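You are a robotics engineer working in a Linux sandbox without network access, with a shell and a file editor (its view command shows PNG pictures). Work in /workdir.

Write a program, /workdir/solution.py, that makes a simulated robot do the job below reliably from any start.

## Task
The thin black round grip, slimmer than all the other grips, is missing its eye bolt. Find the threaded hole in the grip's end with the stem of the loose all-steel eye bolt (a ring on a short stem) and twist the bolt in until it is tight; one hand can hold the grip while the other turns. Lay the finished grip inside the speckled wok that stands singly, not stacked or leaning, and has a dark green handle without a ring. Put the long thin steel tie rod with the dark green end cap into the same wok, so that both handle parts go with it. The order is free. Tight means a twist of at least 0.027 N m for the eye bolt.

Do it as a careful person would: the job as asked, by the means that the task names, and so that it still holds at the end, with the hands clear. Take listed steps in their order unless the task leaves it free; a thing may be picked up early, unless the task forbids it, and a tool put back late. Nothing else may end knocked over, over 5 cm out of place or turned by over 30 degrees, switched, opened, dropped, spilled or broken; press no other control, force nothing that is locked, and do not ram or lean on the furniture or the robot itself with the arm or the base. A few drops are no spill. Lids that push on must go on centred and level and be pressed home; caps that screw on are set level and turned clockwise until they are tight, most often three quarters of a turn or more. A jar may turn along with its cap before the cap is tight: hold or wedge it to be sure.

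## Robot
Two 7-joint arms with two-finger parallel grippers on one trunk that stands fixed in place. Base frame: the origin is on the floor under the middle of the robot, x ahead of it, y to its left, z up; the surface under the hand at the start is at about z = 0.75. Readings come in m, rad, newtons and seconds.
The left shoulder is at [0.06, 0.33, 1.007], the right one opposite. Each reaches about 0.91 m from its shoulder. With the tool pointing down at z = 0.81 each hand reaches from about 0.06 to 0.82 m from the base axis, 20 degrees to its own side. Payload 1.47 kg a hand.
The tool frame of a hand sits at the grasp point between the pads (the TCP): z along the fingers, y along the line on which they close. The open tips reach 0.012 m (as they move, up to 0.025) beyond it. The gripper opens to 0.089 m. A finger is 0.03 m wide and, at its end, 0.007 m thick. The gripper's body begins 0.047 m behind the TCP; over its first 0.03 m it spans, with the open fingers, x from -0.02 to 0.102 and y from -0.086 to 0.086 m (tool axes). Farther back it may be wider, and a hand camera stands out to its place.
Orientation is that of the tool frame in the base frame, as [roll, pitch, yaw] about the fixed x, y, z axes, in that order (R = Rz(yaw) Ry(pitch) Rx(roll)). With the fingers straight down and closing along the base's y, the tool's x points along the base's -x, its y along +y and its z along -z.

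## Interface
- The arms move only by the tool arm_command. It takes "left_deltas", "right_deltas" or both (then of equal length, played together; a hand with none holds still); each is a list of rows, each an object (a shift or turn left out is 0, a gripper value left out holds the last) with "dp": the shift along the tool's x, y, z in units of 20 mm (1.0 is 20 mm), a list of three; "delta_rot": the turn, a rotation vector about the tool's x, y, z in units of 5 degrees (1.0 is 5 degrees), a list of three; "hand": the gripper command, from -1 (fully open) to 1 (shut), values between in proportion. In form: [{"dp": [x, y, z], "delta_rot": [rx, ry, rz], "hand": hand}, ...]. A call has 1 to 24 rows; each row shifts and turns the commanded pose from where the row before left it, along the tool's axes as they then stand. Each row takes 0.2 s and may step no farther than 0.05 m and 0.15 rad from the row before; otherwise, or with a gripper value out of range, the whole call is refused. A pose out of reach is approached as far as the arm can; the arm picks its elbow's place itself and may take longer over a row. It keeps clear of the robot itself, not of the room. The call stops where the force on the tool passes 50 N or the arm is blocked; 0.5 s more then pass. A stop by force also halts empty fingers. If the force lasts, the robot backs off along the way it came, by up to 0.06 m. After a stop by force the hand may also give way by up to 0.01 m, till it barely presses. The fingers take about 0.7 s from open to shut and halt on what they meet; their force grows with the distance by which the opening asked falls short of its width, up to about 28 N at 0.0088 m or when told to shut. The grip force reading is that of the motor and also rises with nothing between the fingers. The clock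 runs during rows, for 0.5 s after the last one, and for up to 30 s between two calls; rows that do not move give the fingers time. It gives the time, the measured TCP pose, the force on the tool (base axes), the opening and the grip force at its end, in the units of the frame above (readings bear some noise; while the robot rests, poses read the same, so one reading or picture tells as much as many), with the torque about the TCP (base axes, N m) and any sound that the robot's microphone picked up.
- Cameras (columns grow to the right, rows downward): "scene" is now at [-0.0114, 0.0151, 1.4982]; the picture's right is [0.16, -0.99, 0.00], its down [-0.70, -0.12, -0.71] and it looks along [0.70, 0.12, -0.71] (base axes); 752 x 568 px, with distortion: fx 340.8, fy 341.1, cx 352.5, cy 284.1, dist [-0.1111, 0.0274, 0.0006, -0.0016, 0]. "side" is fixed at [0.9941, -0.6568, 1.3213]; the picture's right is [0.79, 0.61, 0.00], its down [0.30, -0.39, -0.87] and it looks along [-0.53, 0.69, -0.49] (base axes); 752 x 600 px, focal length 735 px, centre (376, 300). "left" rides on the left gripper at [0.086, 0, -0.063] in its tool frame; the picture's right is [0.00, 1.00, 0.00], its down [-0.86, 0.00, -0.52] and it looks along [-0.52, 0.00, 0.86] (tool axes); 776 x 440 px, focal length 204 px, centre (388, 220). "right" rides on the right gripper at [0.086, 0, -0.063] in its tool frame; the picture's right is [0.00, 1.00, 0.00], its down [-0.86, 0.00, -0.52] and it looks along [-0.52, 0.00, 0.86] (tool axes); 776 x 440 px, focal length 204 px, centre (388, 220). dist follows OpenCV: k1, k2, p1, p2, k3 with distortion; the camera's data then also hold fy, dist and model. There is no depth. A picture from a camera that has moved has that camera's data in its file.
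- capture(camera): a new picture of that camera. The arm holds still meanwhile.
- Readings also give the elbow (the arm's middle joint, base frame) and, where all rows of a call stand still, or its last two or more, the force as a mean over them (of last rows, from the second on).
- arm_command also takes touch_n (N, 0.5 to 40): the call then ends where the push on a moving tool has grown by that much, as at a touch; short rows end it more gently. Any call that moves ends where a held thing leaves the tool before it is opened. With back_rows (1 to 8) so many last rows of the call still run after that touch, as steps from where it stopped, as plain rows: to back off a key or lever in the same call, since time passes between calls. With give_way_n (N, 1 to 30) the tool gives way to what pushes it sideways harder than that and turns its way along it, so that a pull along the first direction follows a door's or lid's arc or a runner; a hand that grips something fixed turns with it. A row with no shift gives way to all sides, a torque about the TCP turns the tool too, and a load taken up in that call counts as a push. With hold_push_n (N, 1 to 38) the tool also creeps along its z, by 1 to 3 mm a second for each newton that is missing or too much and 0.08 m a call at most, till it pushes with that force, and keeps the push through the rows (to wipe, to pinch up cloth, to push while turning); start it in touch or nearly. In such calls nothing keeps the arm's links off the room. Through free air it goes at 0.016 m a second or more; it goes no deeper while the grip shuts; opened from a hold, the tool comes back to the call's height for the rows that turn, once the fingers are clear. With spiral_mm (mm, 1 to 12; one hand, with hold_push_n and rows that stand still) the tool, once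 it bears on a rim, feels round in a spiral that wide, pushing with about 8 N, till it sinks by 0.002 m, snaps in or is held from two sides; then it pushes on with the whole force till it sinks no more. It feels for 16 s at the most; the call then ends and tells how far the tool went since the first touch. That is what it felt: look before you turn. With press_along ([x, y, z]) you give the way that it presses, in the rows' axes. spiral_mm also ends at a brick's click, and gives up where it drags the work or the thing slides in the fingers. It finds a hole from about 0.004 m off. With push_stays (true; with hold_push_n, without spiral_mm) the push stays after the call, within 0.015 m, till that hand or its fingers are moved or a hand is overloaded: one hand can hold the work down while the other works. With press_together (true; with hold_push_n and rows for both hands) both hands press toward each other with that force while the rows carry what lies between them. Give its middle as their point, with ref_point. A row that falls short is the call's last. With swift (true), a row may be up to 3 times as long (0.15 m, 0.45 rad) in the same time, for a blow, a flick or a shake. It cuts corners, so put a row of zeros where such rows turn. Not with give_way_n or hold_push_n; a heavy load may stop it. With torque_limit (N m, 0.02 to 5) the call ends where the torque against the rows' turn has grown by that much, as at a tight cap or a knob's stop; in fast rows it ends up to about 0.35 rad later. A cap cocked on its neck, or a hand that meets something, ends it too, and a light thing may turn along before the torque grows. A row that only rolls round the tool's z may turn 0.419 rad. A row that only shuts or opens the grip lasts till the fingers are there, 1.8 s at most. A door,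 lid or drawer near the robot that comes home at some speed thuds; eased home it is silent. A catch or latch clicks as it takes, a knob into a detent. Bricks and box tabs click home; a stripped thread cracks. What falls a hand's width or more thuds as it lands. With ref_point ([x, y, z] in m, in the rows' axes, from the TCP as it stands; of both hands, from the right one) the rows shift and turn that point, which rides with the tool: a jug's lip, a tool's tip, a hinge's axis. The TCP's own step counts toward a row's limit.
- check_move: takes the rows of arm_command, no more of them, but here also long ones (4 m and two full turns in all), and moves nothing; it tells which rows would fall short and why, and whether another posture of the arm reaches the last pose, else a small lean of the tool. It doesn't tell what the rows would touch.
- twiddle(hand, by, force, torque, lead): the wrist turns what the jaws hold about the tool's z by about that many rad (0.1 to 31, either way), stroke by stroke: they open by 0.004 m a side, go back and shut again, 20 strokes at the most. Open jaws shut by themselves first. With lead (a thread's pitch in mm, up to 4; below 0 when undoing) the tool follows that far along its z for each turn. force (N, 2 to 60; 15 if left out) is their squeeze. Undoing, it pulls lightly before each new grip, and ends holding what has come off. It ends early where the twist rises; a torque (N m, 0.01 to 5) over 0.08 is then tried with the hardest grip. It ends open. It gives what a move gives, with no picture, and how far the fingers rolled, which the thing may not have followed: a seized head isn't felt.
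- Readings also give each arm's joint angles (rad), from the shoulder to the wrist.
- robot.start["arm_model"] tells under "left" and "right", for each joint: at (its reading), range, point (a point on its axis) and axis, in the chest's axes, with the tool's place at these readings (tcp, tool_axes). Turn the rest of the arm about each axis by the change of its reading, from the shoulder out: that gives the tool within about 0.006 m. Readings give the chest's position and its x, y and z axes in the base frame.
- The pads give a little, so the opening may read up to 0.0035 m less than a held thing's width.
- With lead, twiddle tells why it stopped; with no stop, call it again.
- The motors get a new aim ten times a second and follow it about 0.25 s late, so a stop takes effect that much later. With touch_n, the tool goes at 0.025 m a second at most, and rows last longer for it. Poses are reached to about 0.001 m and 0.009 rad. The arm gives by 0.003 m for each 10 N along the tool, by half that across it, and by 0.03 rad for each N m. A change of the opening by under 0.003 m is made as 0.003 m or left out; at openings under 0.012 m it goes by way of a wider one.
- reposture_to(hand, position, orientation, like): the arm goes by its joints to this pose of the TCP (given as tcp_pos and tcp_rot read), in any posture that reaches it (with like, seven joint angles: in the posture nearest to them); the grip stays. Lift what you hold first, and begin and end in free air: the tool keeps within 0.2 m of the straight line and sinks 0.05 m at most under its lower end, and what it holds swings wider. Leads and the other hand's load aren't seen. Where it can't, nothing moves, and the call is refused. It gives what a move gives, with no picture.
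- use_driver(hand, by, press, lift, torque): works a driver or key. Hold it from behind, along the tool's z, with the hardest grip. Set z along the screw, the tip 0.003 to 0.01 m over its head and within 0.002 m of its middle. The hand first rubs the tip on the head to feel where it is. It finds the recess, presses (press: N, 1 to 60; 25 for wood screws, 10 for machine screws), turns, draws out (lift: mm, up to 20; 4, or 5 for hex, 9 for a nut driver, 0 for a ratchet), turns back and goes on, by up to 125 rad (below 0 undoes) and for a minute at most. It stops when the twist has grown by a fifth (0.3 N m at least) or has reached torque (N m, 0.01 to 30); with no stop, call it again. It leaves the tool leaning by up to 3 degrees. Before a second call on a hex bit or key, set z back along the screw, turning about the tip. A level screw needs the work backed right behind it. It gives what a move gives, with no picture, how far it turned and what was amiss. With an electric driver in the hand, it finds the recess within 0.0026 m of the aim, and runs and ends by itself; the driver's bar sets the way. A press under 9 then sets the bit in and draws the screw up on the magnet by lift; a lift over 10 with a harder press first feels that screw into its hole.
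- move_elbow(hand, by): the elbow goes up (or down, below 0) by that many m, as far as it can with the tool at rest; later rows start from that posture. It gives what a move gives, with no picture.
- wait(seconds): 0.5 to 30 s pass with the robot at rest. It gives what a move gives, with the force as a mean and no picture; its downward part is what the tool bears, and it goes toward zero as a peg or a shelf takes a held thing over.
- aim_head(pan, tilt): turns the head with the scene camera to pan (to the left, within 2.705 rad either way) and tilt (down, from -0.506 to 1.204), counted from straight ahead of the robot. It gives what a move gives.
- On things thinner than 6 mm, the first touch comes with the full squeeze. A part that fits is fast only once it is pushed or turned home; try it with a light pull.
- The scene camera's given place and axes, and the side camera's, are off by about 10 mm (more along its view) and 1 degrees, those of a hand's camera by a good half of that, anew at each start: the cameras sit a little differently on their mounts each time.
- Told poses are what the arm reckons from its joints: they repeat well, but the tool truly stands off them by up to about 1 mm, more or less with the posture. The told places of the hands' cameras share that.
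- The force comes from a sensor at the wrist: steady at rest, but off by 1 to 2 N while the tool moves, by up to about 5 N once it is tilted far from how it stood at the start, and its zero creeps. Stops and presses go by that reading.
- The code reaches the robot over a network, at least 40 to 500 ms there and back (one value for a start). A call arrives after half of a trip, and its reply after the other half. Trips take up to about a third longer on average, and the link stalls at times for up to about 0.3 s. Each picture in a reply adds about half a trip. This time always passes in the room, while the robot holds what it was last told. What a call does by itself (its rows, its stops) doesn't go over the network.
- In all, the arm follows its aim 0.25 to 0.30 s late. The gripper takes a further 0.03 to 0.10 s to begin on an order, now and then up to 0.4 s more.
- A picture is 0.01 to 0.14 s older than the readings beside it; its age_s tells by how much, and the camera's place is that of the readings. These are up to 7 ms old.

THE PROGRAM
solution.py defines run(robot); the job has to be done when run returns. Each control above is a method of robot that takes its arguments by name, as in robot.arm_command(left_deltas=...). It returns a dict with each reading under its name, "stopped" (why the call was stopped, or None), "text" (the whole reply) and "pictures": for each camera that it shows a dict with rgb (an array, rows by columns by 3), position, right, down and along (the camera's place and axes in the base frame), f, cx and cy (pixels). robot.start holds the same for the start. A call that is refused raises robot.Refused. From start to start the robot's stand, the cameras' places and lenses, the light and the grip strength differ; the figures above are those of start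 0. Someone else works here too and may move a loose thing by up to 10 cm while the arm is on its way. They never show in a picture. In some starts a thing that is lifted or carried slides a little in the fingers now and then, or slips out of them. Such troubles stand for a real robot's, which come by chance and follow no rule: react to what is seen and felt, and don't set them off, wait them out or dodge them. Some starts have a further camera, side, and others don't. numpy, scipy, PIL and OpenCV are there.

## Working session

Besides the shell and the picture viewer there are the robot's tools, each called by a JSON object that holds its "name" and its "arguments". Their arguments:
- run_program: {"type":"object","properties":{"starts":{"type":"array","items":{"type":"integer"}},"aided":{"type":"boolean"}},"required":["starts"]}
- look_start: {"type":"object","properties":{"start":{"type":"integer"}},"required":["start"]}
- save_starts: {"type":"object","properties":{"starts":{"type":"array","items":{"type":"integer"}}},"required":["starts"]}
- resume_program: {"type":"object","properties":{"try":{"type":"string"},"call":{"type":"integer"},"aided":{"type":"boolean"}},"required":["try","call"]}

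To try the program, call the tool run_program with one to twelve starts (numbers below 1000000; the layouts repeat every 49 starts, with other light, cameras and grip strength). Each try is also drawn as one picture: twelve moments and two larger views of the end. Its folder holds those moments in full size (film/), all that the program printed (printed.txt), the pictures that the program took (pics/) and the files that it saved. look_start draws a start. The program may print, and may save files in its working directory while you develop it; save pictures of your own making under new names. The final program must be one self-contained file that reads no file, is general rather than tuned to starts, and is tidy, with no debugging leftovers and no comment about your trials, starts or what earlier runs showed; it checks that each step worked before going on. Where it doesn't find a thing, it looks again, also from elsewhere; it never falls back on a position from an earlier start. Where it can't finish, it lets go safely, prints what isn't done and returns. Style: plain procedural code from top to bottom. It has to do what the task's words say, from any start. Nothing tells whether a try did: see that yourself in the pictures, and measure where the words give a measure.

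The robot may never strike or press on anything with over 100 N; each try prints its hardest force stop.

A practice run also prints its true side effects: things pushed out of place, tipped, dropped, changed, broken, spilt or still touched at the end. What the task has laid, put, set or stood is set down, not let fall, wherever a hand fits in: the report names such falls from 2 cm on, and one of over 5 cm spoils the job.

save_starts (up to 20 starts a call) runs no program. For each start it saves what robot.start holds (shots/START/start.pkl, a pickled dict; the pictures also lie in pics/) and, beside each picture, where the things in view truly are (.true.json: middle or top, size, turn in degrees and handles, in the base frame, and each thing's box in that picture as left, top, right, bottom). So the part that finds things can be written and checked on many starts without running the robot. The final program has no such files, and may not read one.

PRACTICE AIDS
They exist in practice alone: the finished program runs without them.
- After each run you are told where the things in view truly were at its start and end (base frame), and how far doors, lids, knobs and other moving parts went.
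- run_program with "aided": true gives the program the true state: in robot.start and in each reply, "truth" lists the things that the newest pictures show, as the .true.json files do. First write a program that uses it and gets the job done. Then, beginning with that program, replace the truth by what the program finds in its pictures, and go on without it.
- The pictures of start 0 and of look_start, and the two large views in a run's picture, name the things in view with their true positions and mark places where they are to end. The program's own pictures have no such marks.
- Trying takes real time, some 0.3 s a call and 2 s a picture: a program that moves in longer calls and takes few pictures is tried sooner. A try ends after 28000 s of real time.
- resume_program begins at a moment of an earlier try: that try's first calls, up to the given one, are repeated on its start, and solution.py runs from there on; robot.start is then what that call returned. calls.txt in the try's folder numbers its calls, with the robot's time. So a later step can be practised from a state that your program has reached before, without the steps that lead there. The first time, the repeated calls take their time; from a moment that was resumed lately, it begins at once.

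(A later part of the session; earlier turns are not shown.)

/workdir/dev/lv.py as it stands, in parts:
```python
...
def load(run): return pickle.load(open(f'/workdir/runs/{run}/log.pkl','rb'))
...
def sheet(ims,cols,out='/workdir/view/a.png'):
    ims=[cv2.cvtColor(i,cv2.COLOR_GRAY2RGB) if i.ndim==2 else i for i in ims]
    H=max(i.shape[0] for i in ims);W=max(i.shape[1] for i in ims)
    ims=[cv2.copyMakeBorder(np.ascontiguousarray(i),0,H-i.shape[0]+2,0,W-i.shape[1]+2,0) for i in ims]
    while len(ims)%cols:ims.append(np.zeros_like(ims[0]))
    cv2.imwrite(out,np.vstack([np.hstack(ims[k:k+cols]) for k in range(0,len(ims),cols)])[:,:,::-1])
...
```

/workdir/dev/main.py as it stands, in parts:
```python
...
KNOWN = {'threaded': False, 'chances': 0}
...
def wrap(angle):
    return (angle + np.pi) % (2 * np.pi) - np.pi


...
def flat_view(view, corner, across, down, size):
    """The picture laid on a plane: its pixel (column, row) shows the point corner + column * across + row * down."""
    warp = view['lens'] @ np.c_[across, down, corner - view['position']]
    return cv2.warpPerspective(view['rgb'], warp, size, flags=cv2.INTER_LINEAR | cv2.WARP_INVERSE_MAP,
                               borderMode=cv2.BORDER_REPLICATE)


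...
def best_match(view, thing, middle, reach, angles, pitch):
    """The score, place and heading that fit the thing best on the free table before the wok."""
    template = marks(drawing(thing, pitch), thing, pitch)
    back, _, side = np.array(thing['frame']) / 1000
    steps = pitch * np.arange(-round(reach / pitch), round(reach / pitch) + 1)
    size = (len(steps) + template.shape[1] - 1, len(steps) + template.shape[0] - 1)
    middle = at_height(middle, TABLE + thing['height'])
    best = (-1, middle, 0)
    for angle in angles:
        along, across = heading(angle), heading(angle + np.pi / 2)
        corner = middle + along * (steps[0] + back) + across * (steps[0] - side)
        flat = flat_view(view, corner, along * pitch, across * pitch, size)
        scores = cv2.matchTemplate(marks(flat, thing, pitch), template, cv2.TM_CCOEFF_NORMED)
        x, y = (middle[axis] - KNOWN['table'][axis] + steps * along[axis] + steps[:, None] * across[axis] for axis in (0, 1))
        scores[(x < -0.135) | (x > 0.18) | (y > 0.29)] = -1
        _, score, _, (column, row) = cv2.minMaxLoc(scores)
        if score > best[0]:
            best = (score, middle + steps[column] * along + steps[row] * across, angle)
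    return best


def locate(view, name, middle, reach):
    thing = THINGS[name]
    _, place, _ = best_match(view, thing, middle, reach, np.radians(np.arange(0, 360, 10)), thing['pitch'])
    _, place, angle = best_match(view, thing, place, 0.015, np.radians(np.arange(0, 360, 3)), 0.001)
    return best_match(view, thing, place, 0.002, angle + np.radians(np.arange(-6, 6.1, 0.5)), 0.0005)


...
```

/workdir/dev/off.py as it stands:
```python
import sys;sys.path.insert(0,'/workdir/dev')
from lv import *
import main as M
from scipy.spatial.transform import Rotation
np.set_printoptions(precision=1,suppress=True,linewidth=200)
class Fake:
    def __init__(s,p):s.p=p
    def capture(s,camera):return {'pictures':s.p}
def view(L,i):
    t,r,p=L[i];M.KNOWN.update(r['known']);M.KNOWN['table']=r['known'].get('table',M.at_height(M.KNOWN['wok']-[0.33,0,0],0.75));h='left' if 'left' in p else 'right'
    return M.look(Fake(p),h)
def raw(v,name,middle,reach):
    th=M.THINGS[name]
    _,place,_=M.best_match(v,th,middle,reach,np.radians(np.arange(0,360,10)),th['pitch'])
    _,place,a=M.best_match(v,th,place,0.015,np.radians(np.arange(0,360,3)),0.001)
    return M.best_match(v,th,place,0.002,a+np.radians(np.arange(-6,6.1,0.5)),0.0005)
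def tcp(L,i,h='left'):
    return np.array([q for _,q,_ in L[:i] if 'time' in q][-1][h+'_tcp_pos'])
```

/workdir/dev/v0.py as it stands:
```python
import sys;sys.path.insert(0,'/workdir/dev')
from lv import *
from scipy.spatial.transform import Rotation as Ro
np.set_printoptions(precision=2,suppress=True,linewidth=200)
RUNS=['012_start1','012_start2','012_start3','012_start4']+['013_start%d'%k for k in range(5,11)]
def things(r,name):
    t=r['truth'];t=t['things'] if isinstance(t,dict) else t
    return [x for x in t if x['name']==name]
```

```bash
cd /workdir; python3 dev/tr.py 022_start33 149 206 | cut -c1-250 | sed 's/run>persist>fit_bolt>//' | awk 'NR<=22 || NR>=48'; echo; python3 dev/tr.py 022_start38 74 100 | cut -c1-230 | sed 's/run>persist>fit_bolt>//'
```

```text
149 261.1 bring_rig>travel>move r 460.3 -35.5 991.3 F[-0.1 -0.4  0.2] Tz0.00 w4.4 q-2.35 grip/l -31.3 -0.0 16.3 y-80.0 t0 bolt/r -0.7 -0.4 21.3 y170.0 t0  
150 261.9 start_thr>travel>move r 460.2 -36.1 991.5 F[-0.1 -0.6  0. ] Tz0.00 w4.4 q-2.36 grip/l -31.3 -0.0 16.4 y-80.0 t0 bolt/r -0.8 0.2 21.5 y170.0 t0  
151 266.0 start_thr>touch_dow r 460.4 -36.6 961.0 F[-0.3 -0.5  1.3] Tz0.01 w4.4 q-2.36 grip/l -31.1 -0.1 16.4 y-79.0 t0 bolt/r -0.5 0.7 21.0 y170.0 t0 row 18 (right hand): the force on the tool changed  
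152 270.5 start_thr r 459.0 -34.5 954.8 F[-0.2 -0.8  1.6] Tz0.00 w4.4 q-2.34 bolt/l 59.8 0.6 15.5 y170.0 t1 grip/l -31.2 0.0 16.8 y-79.0 t1 bolt/r -0.0 -0.4 20.8 y170.0 t1 row 2 (right hand): it sank and bears again, or is  ['the
153 274.3 start_thr>turn_righ r 459.9 -34.6 953.1 F[ 1.1 -0.4  3.7] Tz0.01 w4.4 q0.80 bolt/l 58.8 -0.6 15.2 y-11.0 t0 grip/l -31.1 -0.2 16.1 y-79.0 t0 bolt/r -0.0 0.3 21.1 y-11.0 t0  
154 275.1 start_thr>shift>move r 459.7 -34.6 953.6 F[ 1.4 -0.6  2.1] Tz0.00 w4.4 q0.80 bolt/l 58.4 0.2 15.4 y-10.0 t0 grip/l -31.6 -0.5 15.7 y-79.0 t1 bolt/r -0.8 0.3 21.6 y-10.0 t0  
155 275.9 start_thr>shift>move r 459.5 -34.8 953.9 F[ 1.9 -0.9  1.2] Tz0.01 w4.4 q0.80 bolt/l 59.4 -0.3 15.0 y-10.0 t1 grip/l -31.6 -0.0 16.6 y-79.0 t1 bolt/r -0.7 0.1 20.9 y-10.0 t1  
156 276.7 start_thr>shift>move r 459.1 -35.1 954.6 F[ 3.1 -0.2 -0.6] Tz0.00 w4.4 q0.80 bolt/l 58.8 -0.2 14.9 y-10.0 t1 grip/l -31.2 0.2 16.4 y-79.0 t1 bolt/r -0.4 -0.2 21.6 y-10.0 t1  
157 277.5 start_thr>shift>move r 459.2 -35.0 955.0 F[ 3.  -0.7 -1.6] Tz0.01 w4.4 q0.80 bolt/l 59.3 -0.2 15.0 y-10.0 t1 grip/l -30.7 -0.8 16.2 y-79.0 t1 bolt/r -0.4 -0.1 21.0 y-10.0 t1  
158 278.7 screw_in>jaws r 458.8 -35.2 956.9 F[-0.4 -0.3  0.2] Tz0.00 w44.1 q0.79 bolt/l 59.4 -0.7 15.3 y-10.0 t1 grip/l -31.6 -0.2 15.9 y-79.0 t1  
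159 279.5 screw_in>move r 460.1 -34.5 952.8 F[-0.3 -0.2  0.3] Tz0.01 w44.1 q0.79 bolt/l 59.4 -0.6 15.2 y-10.0 t1 grip/l -31.6 -0.1 15.8 y-79.0 t1  
160 282.0 screw_in>turn_righ r 460.3 -34.5 952.5 F[-0.2  0.1  0.3] Tz0.01 w44.1 q-2.33 bolt/l 59.4 -0.6 15.2 y-10.0 t1 grip/l -31.6 -0.1 15.8 y-79.0 t1  
161 283.4 screw_in>clasp>jaws r 460.3 -34.5 952.5 F[ 0.  -0.1  0.4] Tz0.01 w8.0 q-2.33 bolt/l 59.4 -0.7 15.3 y-10.0 t1 grip/l -31.6 -0.1 15.9 y-79.0 t1 bolt/r 0.4 -0.4 19.5 y-10.0 t1  
162 284.4 screw_in>clasp>jaws r 460.3 -34.5 952.5 F[-0.2 -0.3  0.3] Tz0.01 w4.4 q-2.33 bolt/l 59.4 -0.5 14.3 y-10.0 t1 grip/l -31.6 -0.1 15.9 y-79.0 t1 bolt/r 0.6 0.6 19.5 y-10.0 t1  
163 289.8 screw_in>turn_righ r 460.1 -34.2 952.0 F[-1.9  0.2  0.2] Tz0.01 w4.4 q0.98 bolt/l 58.3 -0.1 15.3 y159.0 t0 grip/l -30.7 -0.7 16.0 y-79.0 t0 bolt/r 0.1 0.7 20.0 y159.0 t0  
164 291.0 screw_in>jaws r 460.5 -34.6 952.8 F[-0.3  0.   0.1] Tz0.01 w44.1 q0.98 bolt/l 58.5 -0.6 14.2 y159.0 t1 grip/l -31.5 -0.8 16.0 y-79.0 t1  
165 291.8 screw_in>move r 460.6 -34.7 951.5 F[-0.2  0.1  0.1] Tz0.01 w44.1 q0.98 bolt/l 58.4 -0.5 14.3 y159.0 t1 grip/l -31.6 -0.8 15.9 y-79.0 t1  
166 294.2 screw_in>turn_righ r 460.2 -34.6 951.4 F[-0.3 -0.1  0.2] Tz0.01 w44.1 q-2.15 bolt/l 58.4 -0.6 14.4 y159.0 t1 grip/l -31.6 -0.8 16.0 y-79.0 t1  
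167 295.4 screw_in>clasp>jaws r 460.3 -34.8 951.4 F[-0.2 -0.2  0.3] Tz0.01 w8.0 q-2.14 bolt/l 58.4 -0.6 14.3 y159.0 t1 grip/l -31.6 -0.8 15.9 y-79.0 t1 bolt/r 0.7 0.6 19.4 y159.0 t1  
168 296.4 screw_in>clasp>jaws r 460.3 -34.7 951.4 F[0.  0.3 0.3] Tz0.00 w4.4 q-2.14 bolt/l 58.5 -0.8 15.2 y159.0 t1 grip/l -31.5 -0.8 16.0 y-79.0 t1 bolt/r 0.3 -0.4 19.4 y159.0 t1  
169 301.6 screw_in>turn_righ r 459.6 -34.2 951.3 F[-0.6  0.3  0.3] Tz0.00 w4.4 q0.98 bolt/l 58.4 -0.7 15.2 y-21.0 t1 grip/l -30.6 -0.9 16.0 y-79.0 t1 bolt/r 0.5 0.5 19.3 y-21.0 t1  
170 302.8 screw_in>jaws r 459.9 -34.2 951.5 F[-0.2  0.   0. ] Tz0.01 w44.1 q0.98 bolt/l 57.4 -0.6 14.4 y-21.0 t1 grip/l -31.6 -0.8 16.0 y-79.0 t1  
196 353.8 screw_in>turn_righ r 459.8 -35.4 952.3 F[-0.4  0.   0.1] Tz0.01 w44.1 q-2.14 bolt/l 37.2 -0.5 15.7 y-17.0 t1 grip/l -49.7 -0.8 17.3 y-75.0 t1  
197 355.0 screw_in>clasp>jaws r 459.7 -35.4 952.2 F[-0.2  0.   0.2] Tz0.01 w8.0 q-2.14 bolt/l 37.2 -0.4 15.6 y-17.0 t1 grip/l -49.7 -0.7 17.2 y-75.0 t1 bolt/r 0.1 0.5 41.2 y-17.0 t1  
198 356.0 screw_in>clasp>jaws r 459.7 -35.4 952.2 F[-0.2 -0.3 -0.2] Tz0.01 w4.4 q-2.14 bolt/l 37.2 -0.5 15.7 y-17.0 t1 grip/l -49.7 -0.7 17.3 y-75.0 t1 bolt/r 0.1 0.5 41.2 y-17.0 t1  
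199 361.2 screw_in>turn_righ r 459.6 -35.5 951.8 F[-0.2  0.4  0.2] Tz0.01 w4.4 q0.99 bolt/l 37.2 -0.3 15.6 y163.0 t1 grip/l -49.8 -0.6 17.2 y-75.0 t1 bolt/r 0.2 -0.7 40.8 y163.0 t1  
200 362.4 screw_in>jaws r 459.7 -35.6 952.3 F[-0.1 -0.2 -0.1] Tz0.00 w44.1 q0.99 bolt/l 37.2 -0.4 15.6 y163.0 t1 grip/l -49.8 -0.7 17.2 y-75.0 t1  
201 363.2 screw_in>move r 459.8 -35.5 952.3 F[-0.1 -0.2  0.2] Tz0.00 w44.1 q0.99 bolt/l 37.2 -0.4 15.6 y163.0 t1 grip/l -49.8 -0.7 17.2 y-75.0 t1  
202 365.6 screw_in>turn_righ r 459.7 -35.7 952.2 F[ 0.1 -0.3  0.1] Tz0.00 w44.1 q-2.13 bolt/l 37.1 -0.6 15.7 y163.0 t1 grip/l -49.8 -0.8 17.3 y-75.0 t1  
203 366.8 screw_in>clasp>jaws r 459.5 -35.2 952.3 F[ 0.  -0.1  0.2] Tz0.01 w8.0 q-2.13 bolt/l 37.2 -0.4 15.7 y163.0 t1 grip/l -49.8 -0.8 17.3 y-75.0 t1 bolt/r -0.2 0.4 41.3 y163.0 t1  
204 367.8 screw_in>clasp>jaws r 460.1 -34.9 954.8 F[-0.8 -0.8  4.4] Tz0.01 w0.0 q-2.13 bolt/l 37.2 -0.3 15.9 y163.0 t1 grip/l -49.8 -0.6 16.5 y-75.0 t1 bolt/r 0.3 -0.1 43.8 y163.0 t1  
205 368.9 run>persist>recover>shift>move r 459.5 -35.2 983.8 F[-0.1 -0.3  0.1] Tz0.01 w0.0 q-2.14 bolt/l 37.3 -0.7 16.5 y163.0 t1 grip/l -49.7 -0.8 17.2 y-75.0 t1 row 3 (right hand): the held thing left the tool; t 
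206 370.3 run>persist>recover>shift>move r 459.2 -35.7 1033.7 F[-0.3 -0.3  0.2] Tz0.00 w0.0 q-2.14 bolt/l 37.3 -0.4 15.6 y163.0 t1 grip/l -49.7 -0.8 17.2 y-75.0 t1  

 74 121.3 pick>grasp>jaws l 276.5 -104.3 809.7 F[ 0.  -0.1  0.2] Tz0.00 w43.2 q-1.89 bolt/r -0.1 0.3 19.8 y-21.0 t2  
 75 122.2 pick>grasp>travel>move l 277.7 -104.7 804.4 F[-0.1 -0.3  0.2] Tz0.00 w43.2 q-1.88 bolt/r -0.1 0.3 19.8 y-21.0 t2  
 76 126.2 pick>grasp>touch_dow l 277.0 -104.9 774.4 F[0.1 0.1 0.7] Tz0.01 w43.2 q-1.84 bolt/r -0.1 0.3 19.8 y-21.0 t2 row 17 (left hand): the force on the tool changed b 
 77 127.0 pick>grasp>shift>move l 277.0 -105.1 777.4 F[-0.1 -0.2  0.1] Tz0.01 w43.2 q-1.84 bolt/r -0.1 0.3 19.8 y-21.0 t2  
 78 128.2 pick>grasp>clasp>jaws l 277.0 -105.1 777.4 F[-0.1 -0.2  0.1] Tz0.01 w22.1 q-1.84 grip/l -29.0 0.1 16.5 y-90.0 t90 bolt/r -0.1 0.3 19.8 y-21.0 t2  
 79 129.8 pick>grasp>shift>move l 276.9 -105.1 816.8 F[-0.2 -0.2 -0.5] Tz0.00 w22.1 q-1.89 grip/l -29.1 0.1 15.9 y-90.0 t90 bolt/r -0.1 0.3 19.8 y-21.0 t2  
 80 131.3 hold_leve>travel>move l 369.8 -19.8 875.3 F[-0.3  0.  -0.4] Tz0.00 w22.3 q-2.25 grip/l -23.1 -0.2 42.3 y-87.0 t56 bolt/r -0.2 0.2 19.8 y-21.0 t2  
 81 134.9 hold_leve>move l 370.5 -19.0 874.7 F[-1.   0.3 -0.3] Tz0.11 w22.1 q-2.86 grip/l -23.7 0.4 42.6 y-2.0 t34 bolt/r -0.1 0.3 19.8 y-21.0 t2  
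 82 136.9 bring_rig>travel>move r 367.2 -94.5 1009.6 F[ 0.2  0.4 -0.1] Tz-0.01 w4.3 q-2.26 grip/l -23.6 0.2 42.5 y-2.0 t34 bolt/r 0.2 0.5 19.6 y-10.0 t2  
 83 138.0 bring_rig>travel>move r 369.1 -34.5 990.1 F[0.2 0.  0.1] Tz0.00 w4.3 q-2.19 grip/l -23.6 0.3 42.4 y-2.0 t34 bolt/r 0.2 0.5 19.1 y-10.0 t2  
 84 138.8 bring_rig>travel>move r 367.6 -35.4 989.8 F[ 0.4  0.2 -0.2] Tz0.00 w4.3 q-2.19 grip/l -23.7 0.4 42.2 y-2.0 t34 bolt/r 0.7 0.3 18.8 y-10.0 t2  
 85 139.6 start_thr>travel>move r 367.8 -34.5 989.7 F[ 0.2  0.1 -0.2] Tz0.00 w4.3 q-2.19 grip/l -23.7 0.4 42.2 y-2.0 t34 bolt/r -0.1 0.5 18.7 y-10.0 t2  
 86 144.3 start_thr>touch_dow r 367.8 -35.0 953.9 F[ 0.  -0.2  0.4] Tz0.01 w4.3 q-2.20 bolt/l 59.3 -0.3 15.8 y-10.0 t2 grip/l -23.7 0.5 42.3 y-2.0 t34 bolt/r -0.2 0.1 18.9 y-10.0 t2 row 20 (right hand): the fo
 87 159.7 start_thr r 374.4 -49.0 926.8 F[ 0.9 -0.8  1. ] Tz-0.02 w4.3 q-2.19 grip/l -23.3 0.1 42.8 y-2.0 t35 bolt/r 0.7 0.5 18.8 y-10.0 t2 row 2 (right hand): it sank and bears again, or is  ['the right tool 
 88 163.5 start_thr>turn_righ r 374.8 -49.8 921.3 F[-0.6 -2.7  2.2] Tz0.03 w4.3 q0.93 grip/l -21.9 0.3 44.3 y-2.0 t38 bolt/r -1.0 -0.3 19.3 y170.0 t3  
 89 164.4 start_thr>shift>move r 374.7 -50.1 922.3 F[-0.2 -2.1  1. ] Tz0.01 w4.3 q0.94 grip/l -22.8 0.4 43.8 y-2.0 t38 bolt/r -1.1 -0.5 19.3 y170.0 t3  
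 90 165.2 start_thr>shift>move r 374.4 -49.2 924.3 F[-0.1 -0.9  0.3] Tz0.01 w4.3 q0.94 grip/l -22.0 -0.2 44.0 y-2.0 t38 bolt/r -0.8 -0.7 19.3 y170.0 t3  
 91 166.0 start_thr>shift>move r 374.5 -49.1 925.5 F[0.2 0.  0.1] Tz0.00 w4.3 q0.94 grip/l -22.8 0.7 43.9 y-2.0 t38 bolt/r -0.9 -0.5 19.5 y170.0 t3  
 92 166.8 start_thr>shift>move r 374.2 -49.3 927.3 F[ 0.3 -0.1  0.3] Tz-0.01 w4.3 q0.94 grip/l -22.7 -0.1 43.9 y-2.0 t38 bolt/r -0.7 -0.8 19.3 y170.0 t3  
 93 168.0 start_thr>move r 374.8 -48.9 989.4 F[ 0.2  0.1 -0.1] Tz-0.01 w4.3 q0.93 grip/l -22.7 -0.2 43.9 y-2.0 t38 bolt/r -1.2 -0.3 19.4 y170.0 t3  
 94 171.0 start_thr>travel>move r 371.5 -42.0 989.6 F[0.2 0.1 0.4] Tz0.00 w4.3 q-0.65 grip/l -22.7 -0.2 44.0 y-2.0 t38 bolt/r 0.0 -0.4 19.6 y-100.0 t1  
 95 174.1 start_thr>travel>move r 367.8 -35.6 989.1 F[ 0.1  0.2 -0.1] Tz0.00 w4.3 q-2.20 grip/l -22.7 -0.3 44.0 y-2.0 t38 bolt/r -0.1 0.6 17.1 y-10.0 t1  
 96 174.9 start_thr>travel>move r 368.2 -34.2 990.3 F[0.1 0.  0.1] Tz0.00 w4.3 q-2.20 grip/l -22.7 -0.1 43.9 y-2.0 t38 bolt/r 0.2 0.1 17.3 y-10.0 t1  
 97 175.7 start_thr>travel>move r 367.7 -34.6 989.0 F[ 0.2 -0.1  0.2] Tz0.00 w4.3 q-2.18 grip/l -22.7 -0.2 43.9 y-2.0 t38 bolt/r 0.9 0.5 17.0 y-10.0 t1  
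 98 181.1 start_thr>touch_dow r 367.8 -35.2 945.8 F[-0.2 -0.5  0.2] Tz0.00 w4.3 q-2.19 bolt/l 54.8 -0.8 17.2 y-10.0 t1 grip/l -22.3 0.1 43.6 y-2.0 t38 bolt/r -0.1 0.3 16.8 y-10.0 t1 row 24 (right hand): the fo
 99 190.8 start_thr r 369.3 -51.7 918.0 F[ 0.3 -1.3  0.5] Tz0.00 w4.3 q-2.15 bolt/l 27.8 -4.8 35.7 y-10.0 t5 grip/l -22.2 1.1 43.7 y-2.0 t38 bolt/r 0.5 -0.0 17.0 y-10.0 t5 row 2 (right hand): it sank and bears
100 194.7 start_thr>turn_righ r 369.6 -52.1 911.8 F[ 1.2 -1.5  1. ] Tz0.01 w4.3 q0.99 bolt/l 22.5 -5.5 35.8 y170.0 t5 grip/l -23.5 0.3 43.9 y-1.0 t41 bolt/r -0.9 -0.3 16.8 y170.0 t5 grip/r -7.9 4.5 63.1 y-1.0 
```

```bash
cd /workdir; for r in runs/022_*; do python3 dev/tr.py $(basename $r) | grep -i "reach\|short" | cut -c1-250 | sed "s/run>persist>//; s/^/$(basename $r) /"; done | head -20; python3 dev/tr.py 022_start33 86 90 | cut -c1-200;  python3 dev/tr.py 022_start33 171 190 | grep "turn_righ" | cut -c1-200
```

```text
022_start33  86 149.6 recover>set_down>travel>move l 471.8 -8.7 882.6 F[ 1.  22.5  7.6] Tz-0.13 w22.0 q-1.35 grip/l -30.5 -0.2 15.3 y-119.0 t80  ['left hand out of reach, approached as far as the arm can: row 12 (row ']
022_start33  87 150.6 recover>set_down>travel>move l 471.6 -8.6 882.4 F[ 0.4 22.5  7.5] Tz-0.19 w22.0 q-1.35 grip/l -30.3 0.5 15.1 y-119.0 t80  ['left hand out of reach, approached as far as the arm can: row 1 (row 1']
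022_start33  88 151.4 recover>set_down>travel>move l 471.7 -8.7 882.3 F[ 0.4 22.6  7.5] Tz-0.18 w22.0 q-1.35 grip/l -30.3 0.6 15.0 y-120.0 t80  ['left hand out of reach, approached as far as the arm can: row 1 (row 1']
022_start34 275 553.3 fit_bolt>pick>search>raise_elb r 345.6 -439.7 859.4 F[ 0.   0.7 -0.1] Tz-0.01 w4.4 q-2.62 bolt/r 0.9 -1.3 24.4 y136.0 t0  ['left hand out of reach, approached as far as the arm can: row 1']
022_start34 411 821.5 fit_bolt>pick>search>raise_elb r 344.9 -440.5 859.2 F[ 0.  -0.2  0.4] Tz-0.01 w4.4 q-2.65 bolt/r 0.9 -0.2 23.2 y136.0 t0  ['left hand out of reach, approached as far as the arm can: row 1']
 86 149.6 run>persist>recover>set_down>travel>move l 471.8 -8.7 882.6 F[ 1.  22.5  7.6] Tz-0.13 w22.0 q-1.35 grip/l -30.5 -0.2 15.3 y-119.0 t80  ['left hand out of reach, approached as far as the arm 
 87 150.6 run>persist>recover>set_down>travel>move l 471.6 -8.6 882.4 F[ 0.4 22.5  7.5] Tz-0.19 w22.0 q-1.35 grip/l -30.3 0.5 15.1 y-119.0 t80  ['left hand out of reach, approached as far as the arm c
 88 151.4 run>persist>recover>set_down>travel>move l 471.7 -8.7 882.3 F[ 0.4 22.6  7.5] Tz-0.18 w22.0 q-1.35 grip/l -30.3 0.6 15.0 y-120.0 t80  ['left hand out of reach, approached as far as the arm c
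 89 154.2 run>persist>recover>set_down>travel>move l 430.0 168.9 870.2 F[-0.2 -0.3 -0.2] Tz0.00 w22.0 q-2.62 grip/l -31.1 0.0 16.0 y93.0 t89  
 90 155.0 run>persist>recover>set_down>travel>move l 437.6 176.9 860.2 F[-0.3 -0.1 -0.3] Tz0.00 w22.0 q-2.74 grip/l -30.4 -0.6 15.2 y90.0 t90  
172 306.1 run>persist>fit_bolt>screw_in>turn_righ r 460.0 -34.3 952.5 F[-0.7 -0.1 -0.1] Tz0.01 w44.1 q-2.14 bolt/l 57.4 -0.6 14.4 y-21.0 t1 grip/l -31.6 -0.8 16.0 y-79.0 t1  
175 313.9 run>persist>fit_bolt>screw_in>turn_righ r 460.2 -34.9 951.7 F[-0.8  0.1  0. ] Tz0.00 w4.4 q0.98 bolt/l 57.4 -0.5 15.1 y159.0 t0 grip/l -30.6 -0.8 15.9 y-79.0 t1 bolt/r -0.3 0.1 20.7 y159.0 t
178 318.3 run>persist>fit_bolt>screw_in>turn_righ r 460.1 -34.7 951.8 F[0.4 0.3 0.3] Tz0.01 w44.1 q-2.15 bolt/l 57.4 -0.7 14.4 y159.0 t1 grip/l -31.6 -0.9 16.0 y-79.0 t1  
181 326.1 run>persist>fit_bolt>screw_in>turn_righ r 459.7 -34.4 951.3 F[-0.2  0.   0.2] Tz0.00 w4.4 q0.99 bolt/l 57.0 -0.3 14.4 y-21.0 t1 grip/l -31.0 -0.8 15.9 y-79.0 t1 bolt/r -0.0 -0.6 20.3 y-21.0 
184 330.5 run>persist>fit_bolt>screw_in>turn_righ r 460.1 -34.2 952.8 F[-0.1  0.1  0.2] Tz0.01 w44.1 q-2.14 bolt/l 56.4 -0.5 14.4 y-21.0 t1 grip/l -31.6 -0.8 16.0 y-79.0 t1  
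187 337.9 run>persist>fit_bolt>screw_in>turn_righ r 460.0 -34.3 952.2 F[-0.5  0.  -0.1] Tz0.00 w4.4 q0.99 bolt/l 56.4 -0.2 14.3 y160.0 t0 grip/l -31.5 -0.8 16.0 y-79.0 t1 bolt/r -0.3 -0.4 22.2 y160.0 
190 342.3 run>persist>fit_bolt>screw_in>turn_righ r 459.7 -34.3 952.5 F[-0.3 -0.2  0.1] Tz0.00 w44.1 q-2.14 bolt/l 38.1 -0.8 16.3 y161.0 t1 grip/l -49.9 -0.9 17.0 y-77.0 t1  
```

View /workdir/runs/022_start38/film.png

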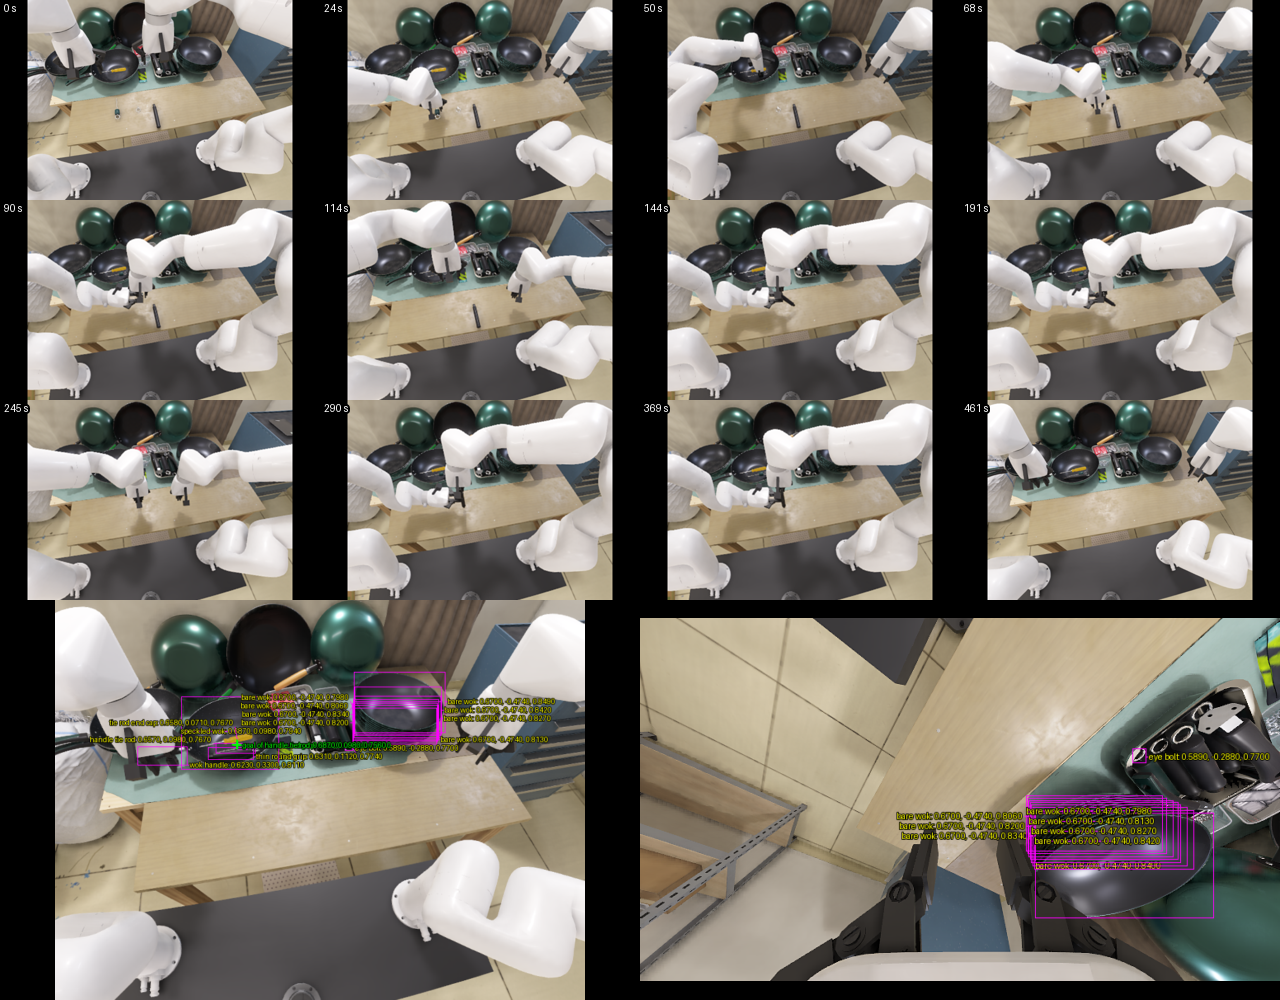

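```bash
cd /workdir; cat > dev/forces.py <<'E'
exec(open('/workdir/dev/off.py').read())
for run in sorted(sum([glob.glob('/workdir/runs/'+g) for g in sys.argv[1:]],[])):
    run=run.split('/')[-1];L=load(run);out=[]
    for i,(t,r,p) in enumerate(L):
        if not i or 'time' not in r:continue
        f=[np.linalg.norm(r[h+'_force']) for h in('left','right')]
        if max(f)>7:out.append('%d %s %.0f/%.0f'%(i,'>'.join(x[:7] for x in r['stack'][2:] if x not in('command','glide','persist','_run','move'))[-34:],*f))
    if out:print(run,len(out),' | '.join(out[:5]))
E
python3 dev/forces.py '022_*' '021_*' '018_*'
```

```text
018_start22 1 85 fit_bol>start_t 7/7
018_start23 7 85 fit_bol>start_t 10/9 | 86 fit_bol>start_t>turn_ri 8/8 | 87 fit_bol>start_t>shift 7/7 | 88 fit_bol>start_t>shift 7/7 | 90 fit_bol>start_t>shift 7/8
018_start24 1 111 fit_bol>start_t 7/6
018_start25 2 205 recover>set_dow>travel 21/1 | 206 recover>set_dow>travel 27/1
018_start26 1 93 fit_bol>start_t>turn_ri 8/7
018_start28 2 91 fit_bol>start_t>shift 9/4 | 103 fit_bol>screw_i>turn_ri 8/3
018_start30 8 86 fit_bol>start_t 8/8 | 87 fit_bol>start_t>turn_ri 9/8 | 88 fit_bol>start_t>shift 9/8 | 89 fit_bol>start_t>shift 9/8 | 90 fit_bol>start_t>shift 9/8
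018_start31 8 82 fit_bol>start_t 8/9 | 83 fit_bol>start_t>turn_ri 7/8 | 84 fit_bol>start_t>shift 7/7 | 85 fit_bol>start_t>shift 7/7 | 86 fit_bol>start_t>shift 7/8
022_start19 1 183 fit_bol>start_t 8/8
022_start25 7 83 fit_bol>start_t 8/8 | 84 fit_bol>start_t>turn_ri 9/8 | 85 fit_bol>start_t>shift 8/7 | 86 fit_bol>start_t>shift 8/8 | 87 fit_bol>start_t>shift 8/8
022_start32 2 132 fit_bol>start_t 10/6 | 133 fit_bol>start_t>turn_ri 8/5
022_start33 3 86 recover>set_dow>travel 24/24 | 87 recover>set_dow>travel 24/24 | 88 recover>set_dow>travel 24/24
022_start35 1 86 fit_bol>start_t 9/6
022_start37 1 94 fit_bol>start_t 7/7
022_start38 1 136 fit_bol>start_t 8/7
022_start39 1 99 fit_bol>start_t 8/7
```

```bash
cd /workdir; python3 - <<'E'
exec(open('/workdir/dev/tr.py').read().split("if __name__")[0])
L=load('018_start25')
for i in range(201,209):
    r=L[i][1]
    if 'time' in r:print(i,'>'.join(r['stack'][2:]),np.array(r['left_tcp_pos'])*1e3,np.degrees(r['left_tcp_rot']),np.array(r['right_tcp_pos'])*1e3,np.array(r['left_force']),np.array(r['left_joint angles']),np.array(r['left_elbow'])*1e3,(r['stopped'] or '')[:60])
E
```

```text
201 persist>fit_bolt>start_thread>move>glide>command [362.9 -18.8 871.1] [160.4 -89.8 -80.5] [354.5 -40.8 990.5] [ 0.1  0.5 -1. ] [-1.1  1.7  1.2  2.6  0.1  0.3 -2. ] [236.1 566.1 965.9] 
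202 persist>recover>shift>move>glide>command [362.9 -18.8 871.1] [160.2 -89.8 -80.3] [ 354.3  -41.2 1040.6] [ 0.1  0.6 -0.9] [-1.1  1.7  1.2  2.6  0.1  0.3 -2. ] [236.1 566.1 965.9] 
203 persist>recover>make_room>travel>move>glide>command [362.8 -18.8 871.1] [160.2 -89.8 -80.3] [ 348.  -139.4  949.9] [ 0.2  0.4 -1. ] [-1.1  1.7  1.2  2.6  0.1  0.3 -2. ] [236.1 566.1 965.9] 
204 persist>recover>make_room>travel>move>glide>command [362.7 -18.8 871.1] [161.1 -89.8 -81.3] [ 344.1 -212.4  884.5] [ 0.2  0.3 -0.7] [-1.1  1.7  1.2  2.6  0.1  0.3 -2. ] [236.1 566.1 965.9] stopped in row 9 (right hand): the held thing left the tool;
205 persist>recover>set_down>travel>move>glide>command [362.7 -25.1 883.2] [-180.    -1.4 -100.6] [ 343.9 -212.3  884.6] [-3.5 -0.6 20.6] [-0.3  0.2  1.1  2.2 -0.2  0.9 -0.7] [ 150.9  305.1 1289. ] 
206 persist>recover>set_down>travel>move>glide>command [363.4 -19.1 874. ] [180.    0.2 -99.9] [ 343.8 -212.3  884.7] [-3.7  2.  27. ] [-0.2  0.2  1.1  2.2 -0.3  0.9 -0.7] [ 156.   304.2 1288. ] 
207 persist>recover>set_down>travel>move>glide>command [336.4 131.7 829.2] [ 178.8   -0.2 -179.9] [ 344.1 -212.4  884.5] [ 0.9 -0.3  2.4] [-0.2 -0.3  0.9  2.7  0.3  0.7 -2.7] [  23.1  278.1 1298. ] 
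208 persist>recover>set_down>travel>move>glide>command [336.5 123.7 839.6] [-179.9    0.4  180. ] [ 344.1 -212.4  884.5] [ 0.3  0.5 -0.4] [-0.2 -0.3  0.9  2.7  0.4  0.7 -2.8] [  12.9  278.  1295.9] 
```

```bash
cd /workdir; sed -i 's/scores\[(x < -0.135) | (x > 0.18) | (y > 0.29)\] = -1/scores[(x < -0.135) | (x > 0.215) | (y > 0.29)] = -1/' dev/main.py; cat > /tmp/b.py <<'E'
exec(open('/workdir/dev/off.py').read())
from multiprocessing import Pool
cv2.setNumThreads(1)
L=load('022_start34')
def job(i):
    t,r,p=L[i];out='%d %s %s'%(i,t,(tcp(L,i)*1e3).round())
    for name in('grip','eye bolt','tie rod'):
        s,pl,a=M.locate(view(L,i),name,tcp(L,i),0.45)
        out+=' | %s %.2f %.0f,%.0f a%.0f'%(name,s,pl[0]*1e3,pl[1]*1e3,np.degrees(M.wrap(a)))
    return out
I=[i for i,(t,r,p) in enumerate(L) if t=='search' and 'left' in p and (120<i<147 or 185<i<208 or i==102)]
print('\n'.join(Pool(2).map(job,I)))
E
time python3 /tmp/b.py
```

```text
102 search [ 390.    0. 1029.] | grip 0.72 555,-243 a-92 | eye bolt 0.88 347,-122 a74 | tie rod 0.43 537,-60 a118
135 search [ 390.    1. 1029.] | grip 0.71 556,-236 a88 | eye bolt 0.42 426,-363 a-92 | tie rod 0.58 288,-218 a-1
138 search [ 360. -220.  991.] | grip 0.68 559,2 a-106 | eye bolt 0.39 499,-48 a-1 | tie rod 0.62 286,-594 a103
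140 search [359. 181. 949.] | grip 0.13 477,254 a-85 | eye bolt 0.47 436,-194 a131 | tie rod 0.64 512,291 a-164
142 search [461. -79. 950.] | grip 0.75 557,-241 a-92 | eye bolt 0.42 482,-97 a-177 | tie rod 0.57 545,-58 a-92
144 search [300. -81. 950.] | grip 0.64 231,-515 a90 | eye bolt 0.50 373,-370 a18 | tie rod 0.65 453,-204 a164
197 search [ 390.    0. 1029.] | grip 0.73 556,-238 a88 | eye bolt 0.45 349,-313 a-49 | tie rod 0.46 569,-164 a36
200 search [ 360. -220.  990.] | grip 0.69 559,2 a-104 | eye bolt 0.47 528,-591 a-46 | tie rod 0.61 284,-594 a104
202 search [360. 179. 949.] | grip 0.59 265,-252 a90 | eye bolt 0.45 436,-195 a131 | tie rod 0.65 513,288 a-166
204 search [461. -80. 948.] | grip 0.76 557,-236 a88 | eye bolt 0.40 482,-97 a-175 | tie rod 0.57 467,385 a-130
206 search [300. -80. 950.] | grip 0.66 228,-532 a-92 | eye bolt 0.46 324,-373 a7 | tie rod 0.65 454,-203 a161
real	0m30.927s
user	0m54.212s
sys	0m3.731s
```

```bash
cd /workdir; cat > /tmp/c.py <<'E'
exec(open('/workdir/dev/off.py').read())
L=load('022_start34')
ims=[]
for i in(102,138,142,144):
    v=view(L,i)
    f=M.flat_view(v,np.array([0.62,0.2,0.761]),[0,-0.0015,0],[-0.0015,0,0],(370,110))
    light=np.log(cv2.GaussianBlur(f,(0,0),0.6)+10)
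    k=np.ones((27,1))
    a=cv2.morphologyEx(light[...,1],cv2.MORPH_BLACKHAT,k)
    b=cv2.morphologyEx(light[...,1]+2*np.ptp(light,axis=2),cv2.MORPH_BLACKHAT,k)
    ims+=[np.uint8(np.clip(f*1.5,0,255)),np.uint8(np.clip(a/0.7,0,1)*255),np.uint8(np.clip(b/1.0,0,1)*255),np.uint8(np.clip(np.ptp(light,axis=2)/0.4,0,1)*255)]
sheet(ims,4)
E
python3 /tmp/c.py
```

```text
(no output)
```

View /workdir/view/a.png

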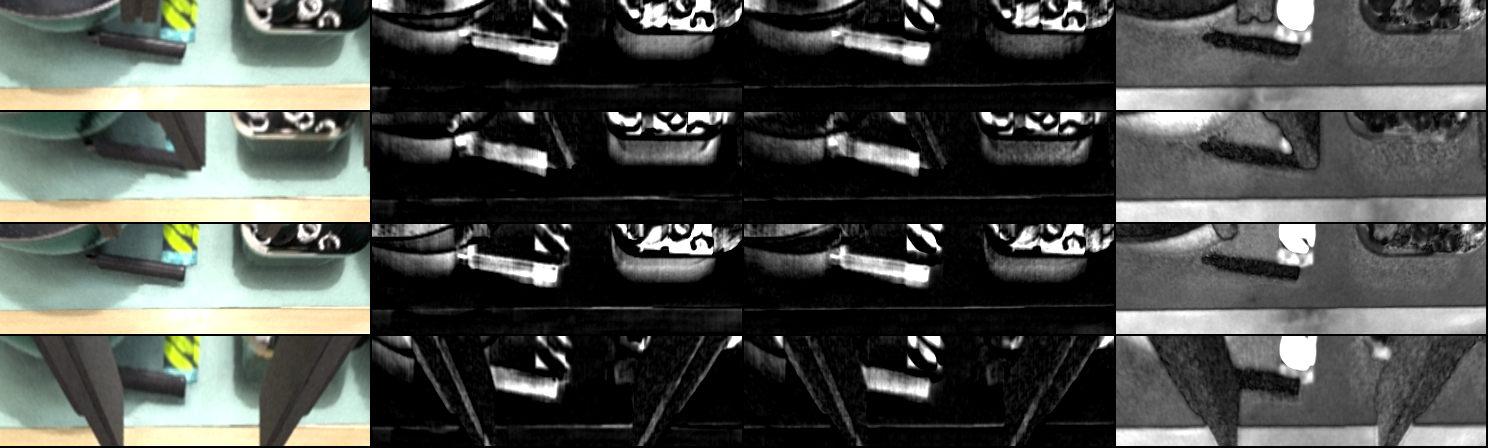

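```bash
cd /workdir; cat > /tmp/d.py <<'E'
exec(open('/workdir/dev/off.py').read())
np.set_printoptions(precision=2)
for run in sorted(glob.glob('/workdir/runs/022_*')+glob.glob('/workdir/runs/018_*')):
    L=load(run.split('/')[-1])
    i=[i for i,(t,r,p) in enumerate(L) if t=='search' and 'left' in p][0]
    v=view(L,i);w=M.KNOWN['wok']
    def col(c,s):
        f=M.flat_view(v,np.array([w[0]+c[0],w[1]+c[1],c[2]]),[0.001,0,0],[0,0.001,0],s);m=np.median(f.reshape(-1,3),0);l=np.log(m+10)
        return '%3.0f %5.2f %5.2f'%(m[1],l[0]-l[1],l[2]-l[1])
    print(run[-11:],'grip',col((-0.44,-0.209,0.761),(100,12)),'| mat',col((-0.17,-0.24,0.75),(40,30)),'| shade',col((-0.135,-0.02,0.75),(20,40)),'| wood',col((-0.3,-0.3,0.75),(80,80)))
E
python3 /tmp/d.py
```

```text
018_start19 grip  60  0.04  0.06 | mat 184 -0.13 -0.03 | shade  73 -0.14 -0.06 | wood 183  0.10 -0.17
018_start21 grip  62  0.02  0.01 | mat 160 -0.13 -0.08 | shade  58 -0.16 -0.10 | wood 164  0.09 -0.21
018_start22 grip  49 -0.01  0.04 | mat 156 -0.17 -0.05 | shade  55 -0.18 -0.08 | wood 152  0.06 -0.21
018_start23 grip  62  0.01  0.07 | mat 173 -0.14 -0.03 | shade  70 -0.17 -0.06 | wood 170  0.08 -0.18
018_start24 grip  65 -0.01  0.07 | mat 190 -0.18 -0.00 | shade  69 -0.20 -0.03 | wood 197  0.03 -0.12
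018_start25 grip  52 -0.04  0.06 | mat 168 -0.20 -0.03 | shade  63 -0.21 -0.05 | wood 171  0.03 -0.16
018_start26 grip  63 -0.00  0.03 | mat 173 -0.15 -0.06 | shade  62 -0.19 -0.09 | wood 177  0.06 -0.19
018_start27 grip  58 -0.01  0.11 | mat 136 -0.16 -0.00 | shade  50 -0.18 -0.02 | wood 137  0.07 -0.15
018_start28 grip  49  0.05 -0.02 | mat 161 -0.13 -0.10 | shade  60 -0.15 -0.13 | wood 161  0.10 -0.24
018_start29 grip  56  0.03  0.02 | mat 155 -0.13 -0.08 | shade  63 -0.15 -0.10 | wood 154  0.10 -0.22
018_start30 grip  62 -0.00  0.07 | mat 174 -0.16 -0.03 | shade  66 -0.18 -0.05 | wood 174  0.06 -0.17
018_start31 grip  69 -0.03  0.07 | mat 199 -0.18 -0.02 | shade  82 -0.22 -0.05 | wood 199  0.03 -0.15
022_start19 grip  60  0.04  0.06 | mat 183 -0.13 -0.03 | shade  72 -0.14 -0.06 | wood 183  0.10 -0.18
022_start25 grip  51 -0.03  0.05 | mat 169 -0.20 -0.03 | shade  62 -0.21 -0.06 | wood 171  0.03 -0.16
022_start32 grip  58 -0.04  0.10 | mat 145 -0.19  0.01 | shade  55 -0.22 -0.01 | wood 153  0.04 -0.14
022_start33 grip  72  0.05  0.07 | mat 186 -0.10 -0.04 | shade  81 -0.13 -0.07 | wood 177  0.10 -0.19
022_start34 grip  54  0.04  0.04 | mat 170 -0.12 -0.04 | shade  70 -0.15 -0.07 | wood 166  0.09 -0.19
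022_start35 grip  60  0.04  0.00 | mat 166 -0.13 -0.08 | shade  64 -0.14 -0.10 | wood 171  0.08 -0.21
022_start36 grip  70  0.03  0.07 | mat 206 -0.15 -0.01 | shade  85 -0.16 -0.03 | wood 214  0.07 -0.14
022_start37 grip  54 -0.02  0.07 | mat 164 -0.19 -0.00 | shade  64 -0.21 -0.02 | wood 162  0.04 -0.15
022_start38 grip  54  0.04  0.05 | mat 173 -0.12 -0.03 | shade  74 -0.15 -0.08 | wood 165  0.08 -0.19
022_start39 grip  80 -0.02  0.07 | mat 197 -0.16 -0.03 | shade  83 -0.20 -0.07 | wood 205  0.05 -0.16
022_start40 grip  52 -0.03  0.08 | mat 161 -0.19 -0.01 | shade  72 -0.21 -0.03 | wood 159  0.05 -0.17
022_start41 grip  55  0.00  0.11 | mat 158 -0.15  0.01 | shade  60 -0.18 -0.01 | wood 161  0.07 -0.12
```

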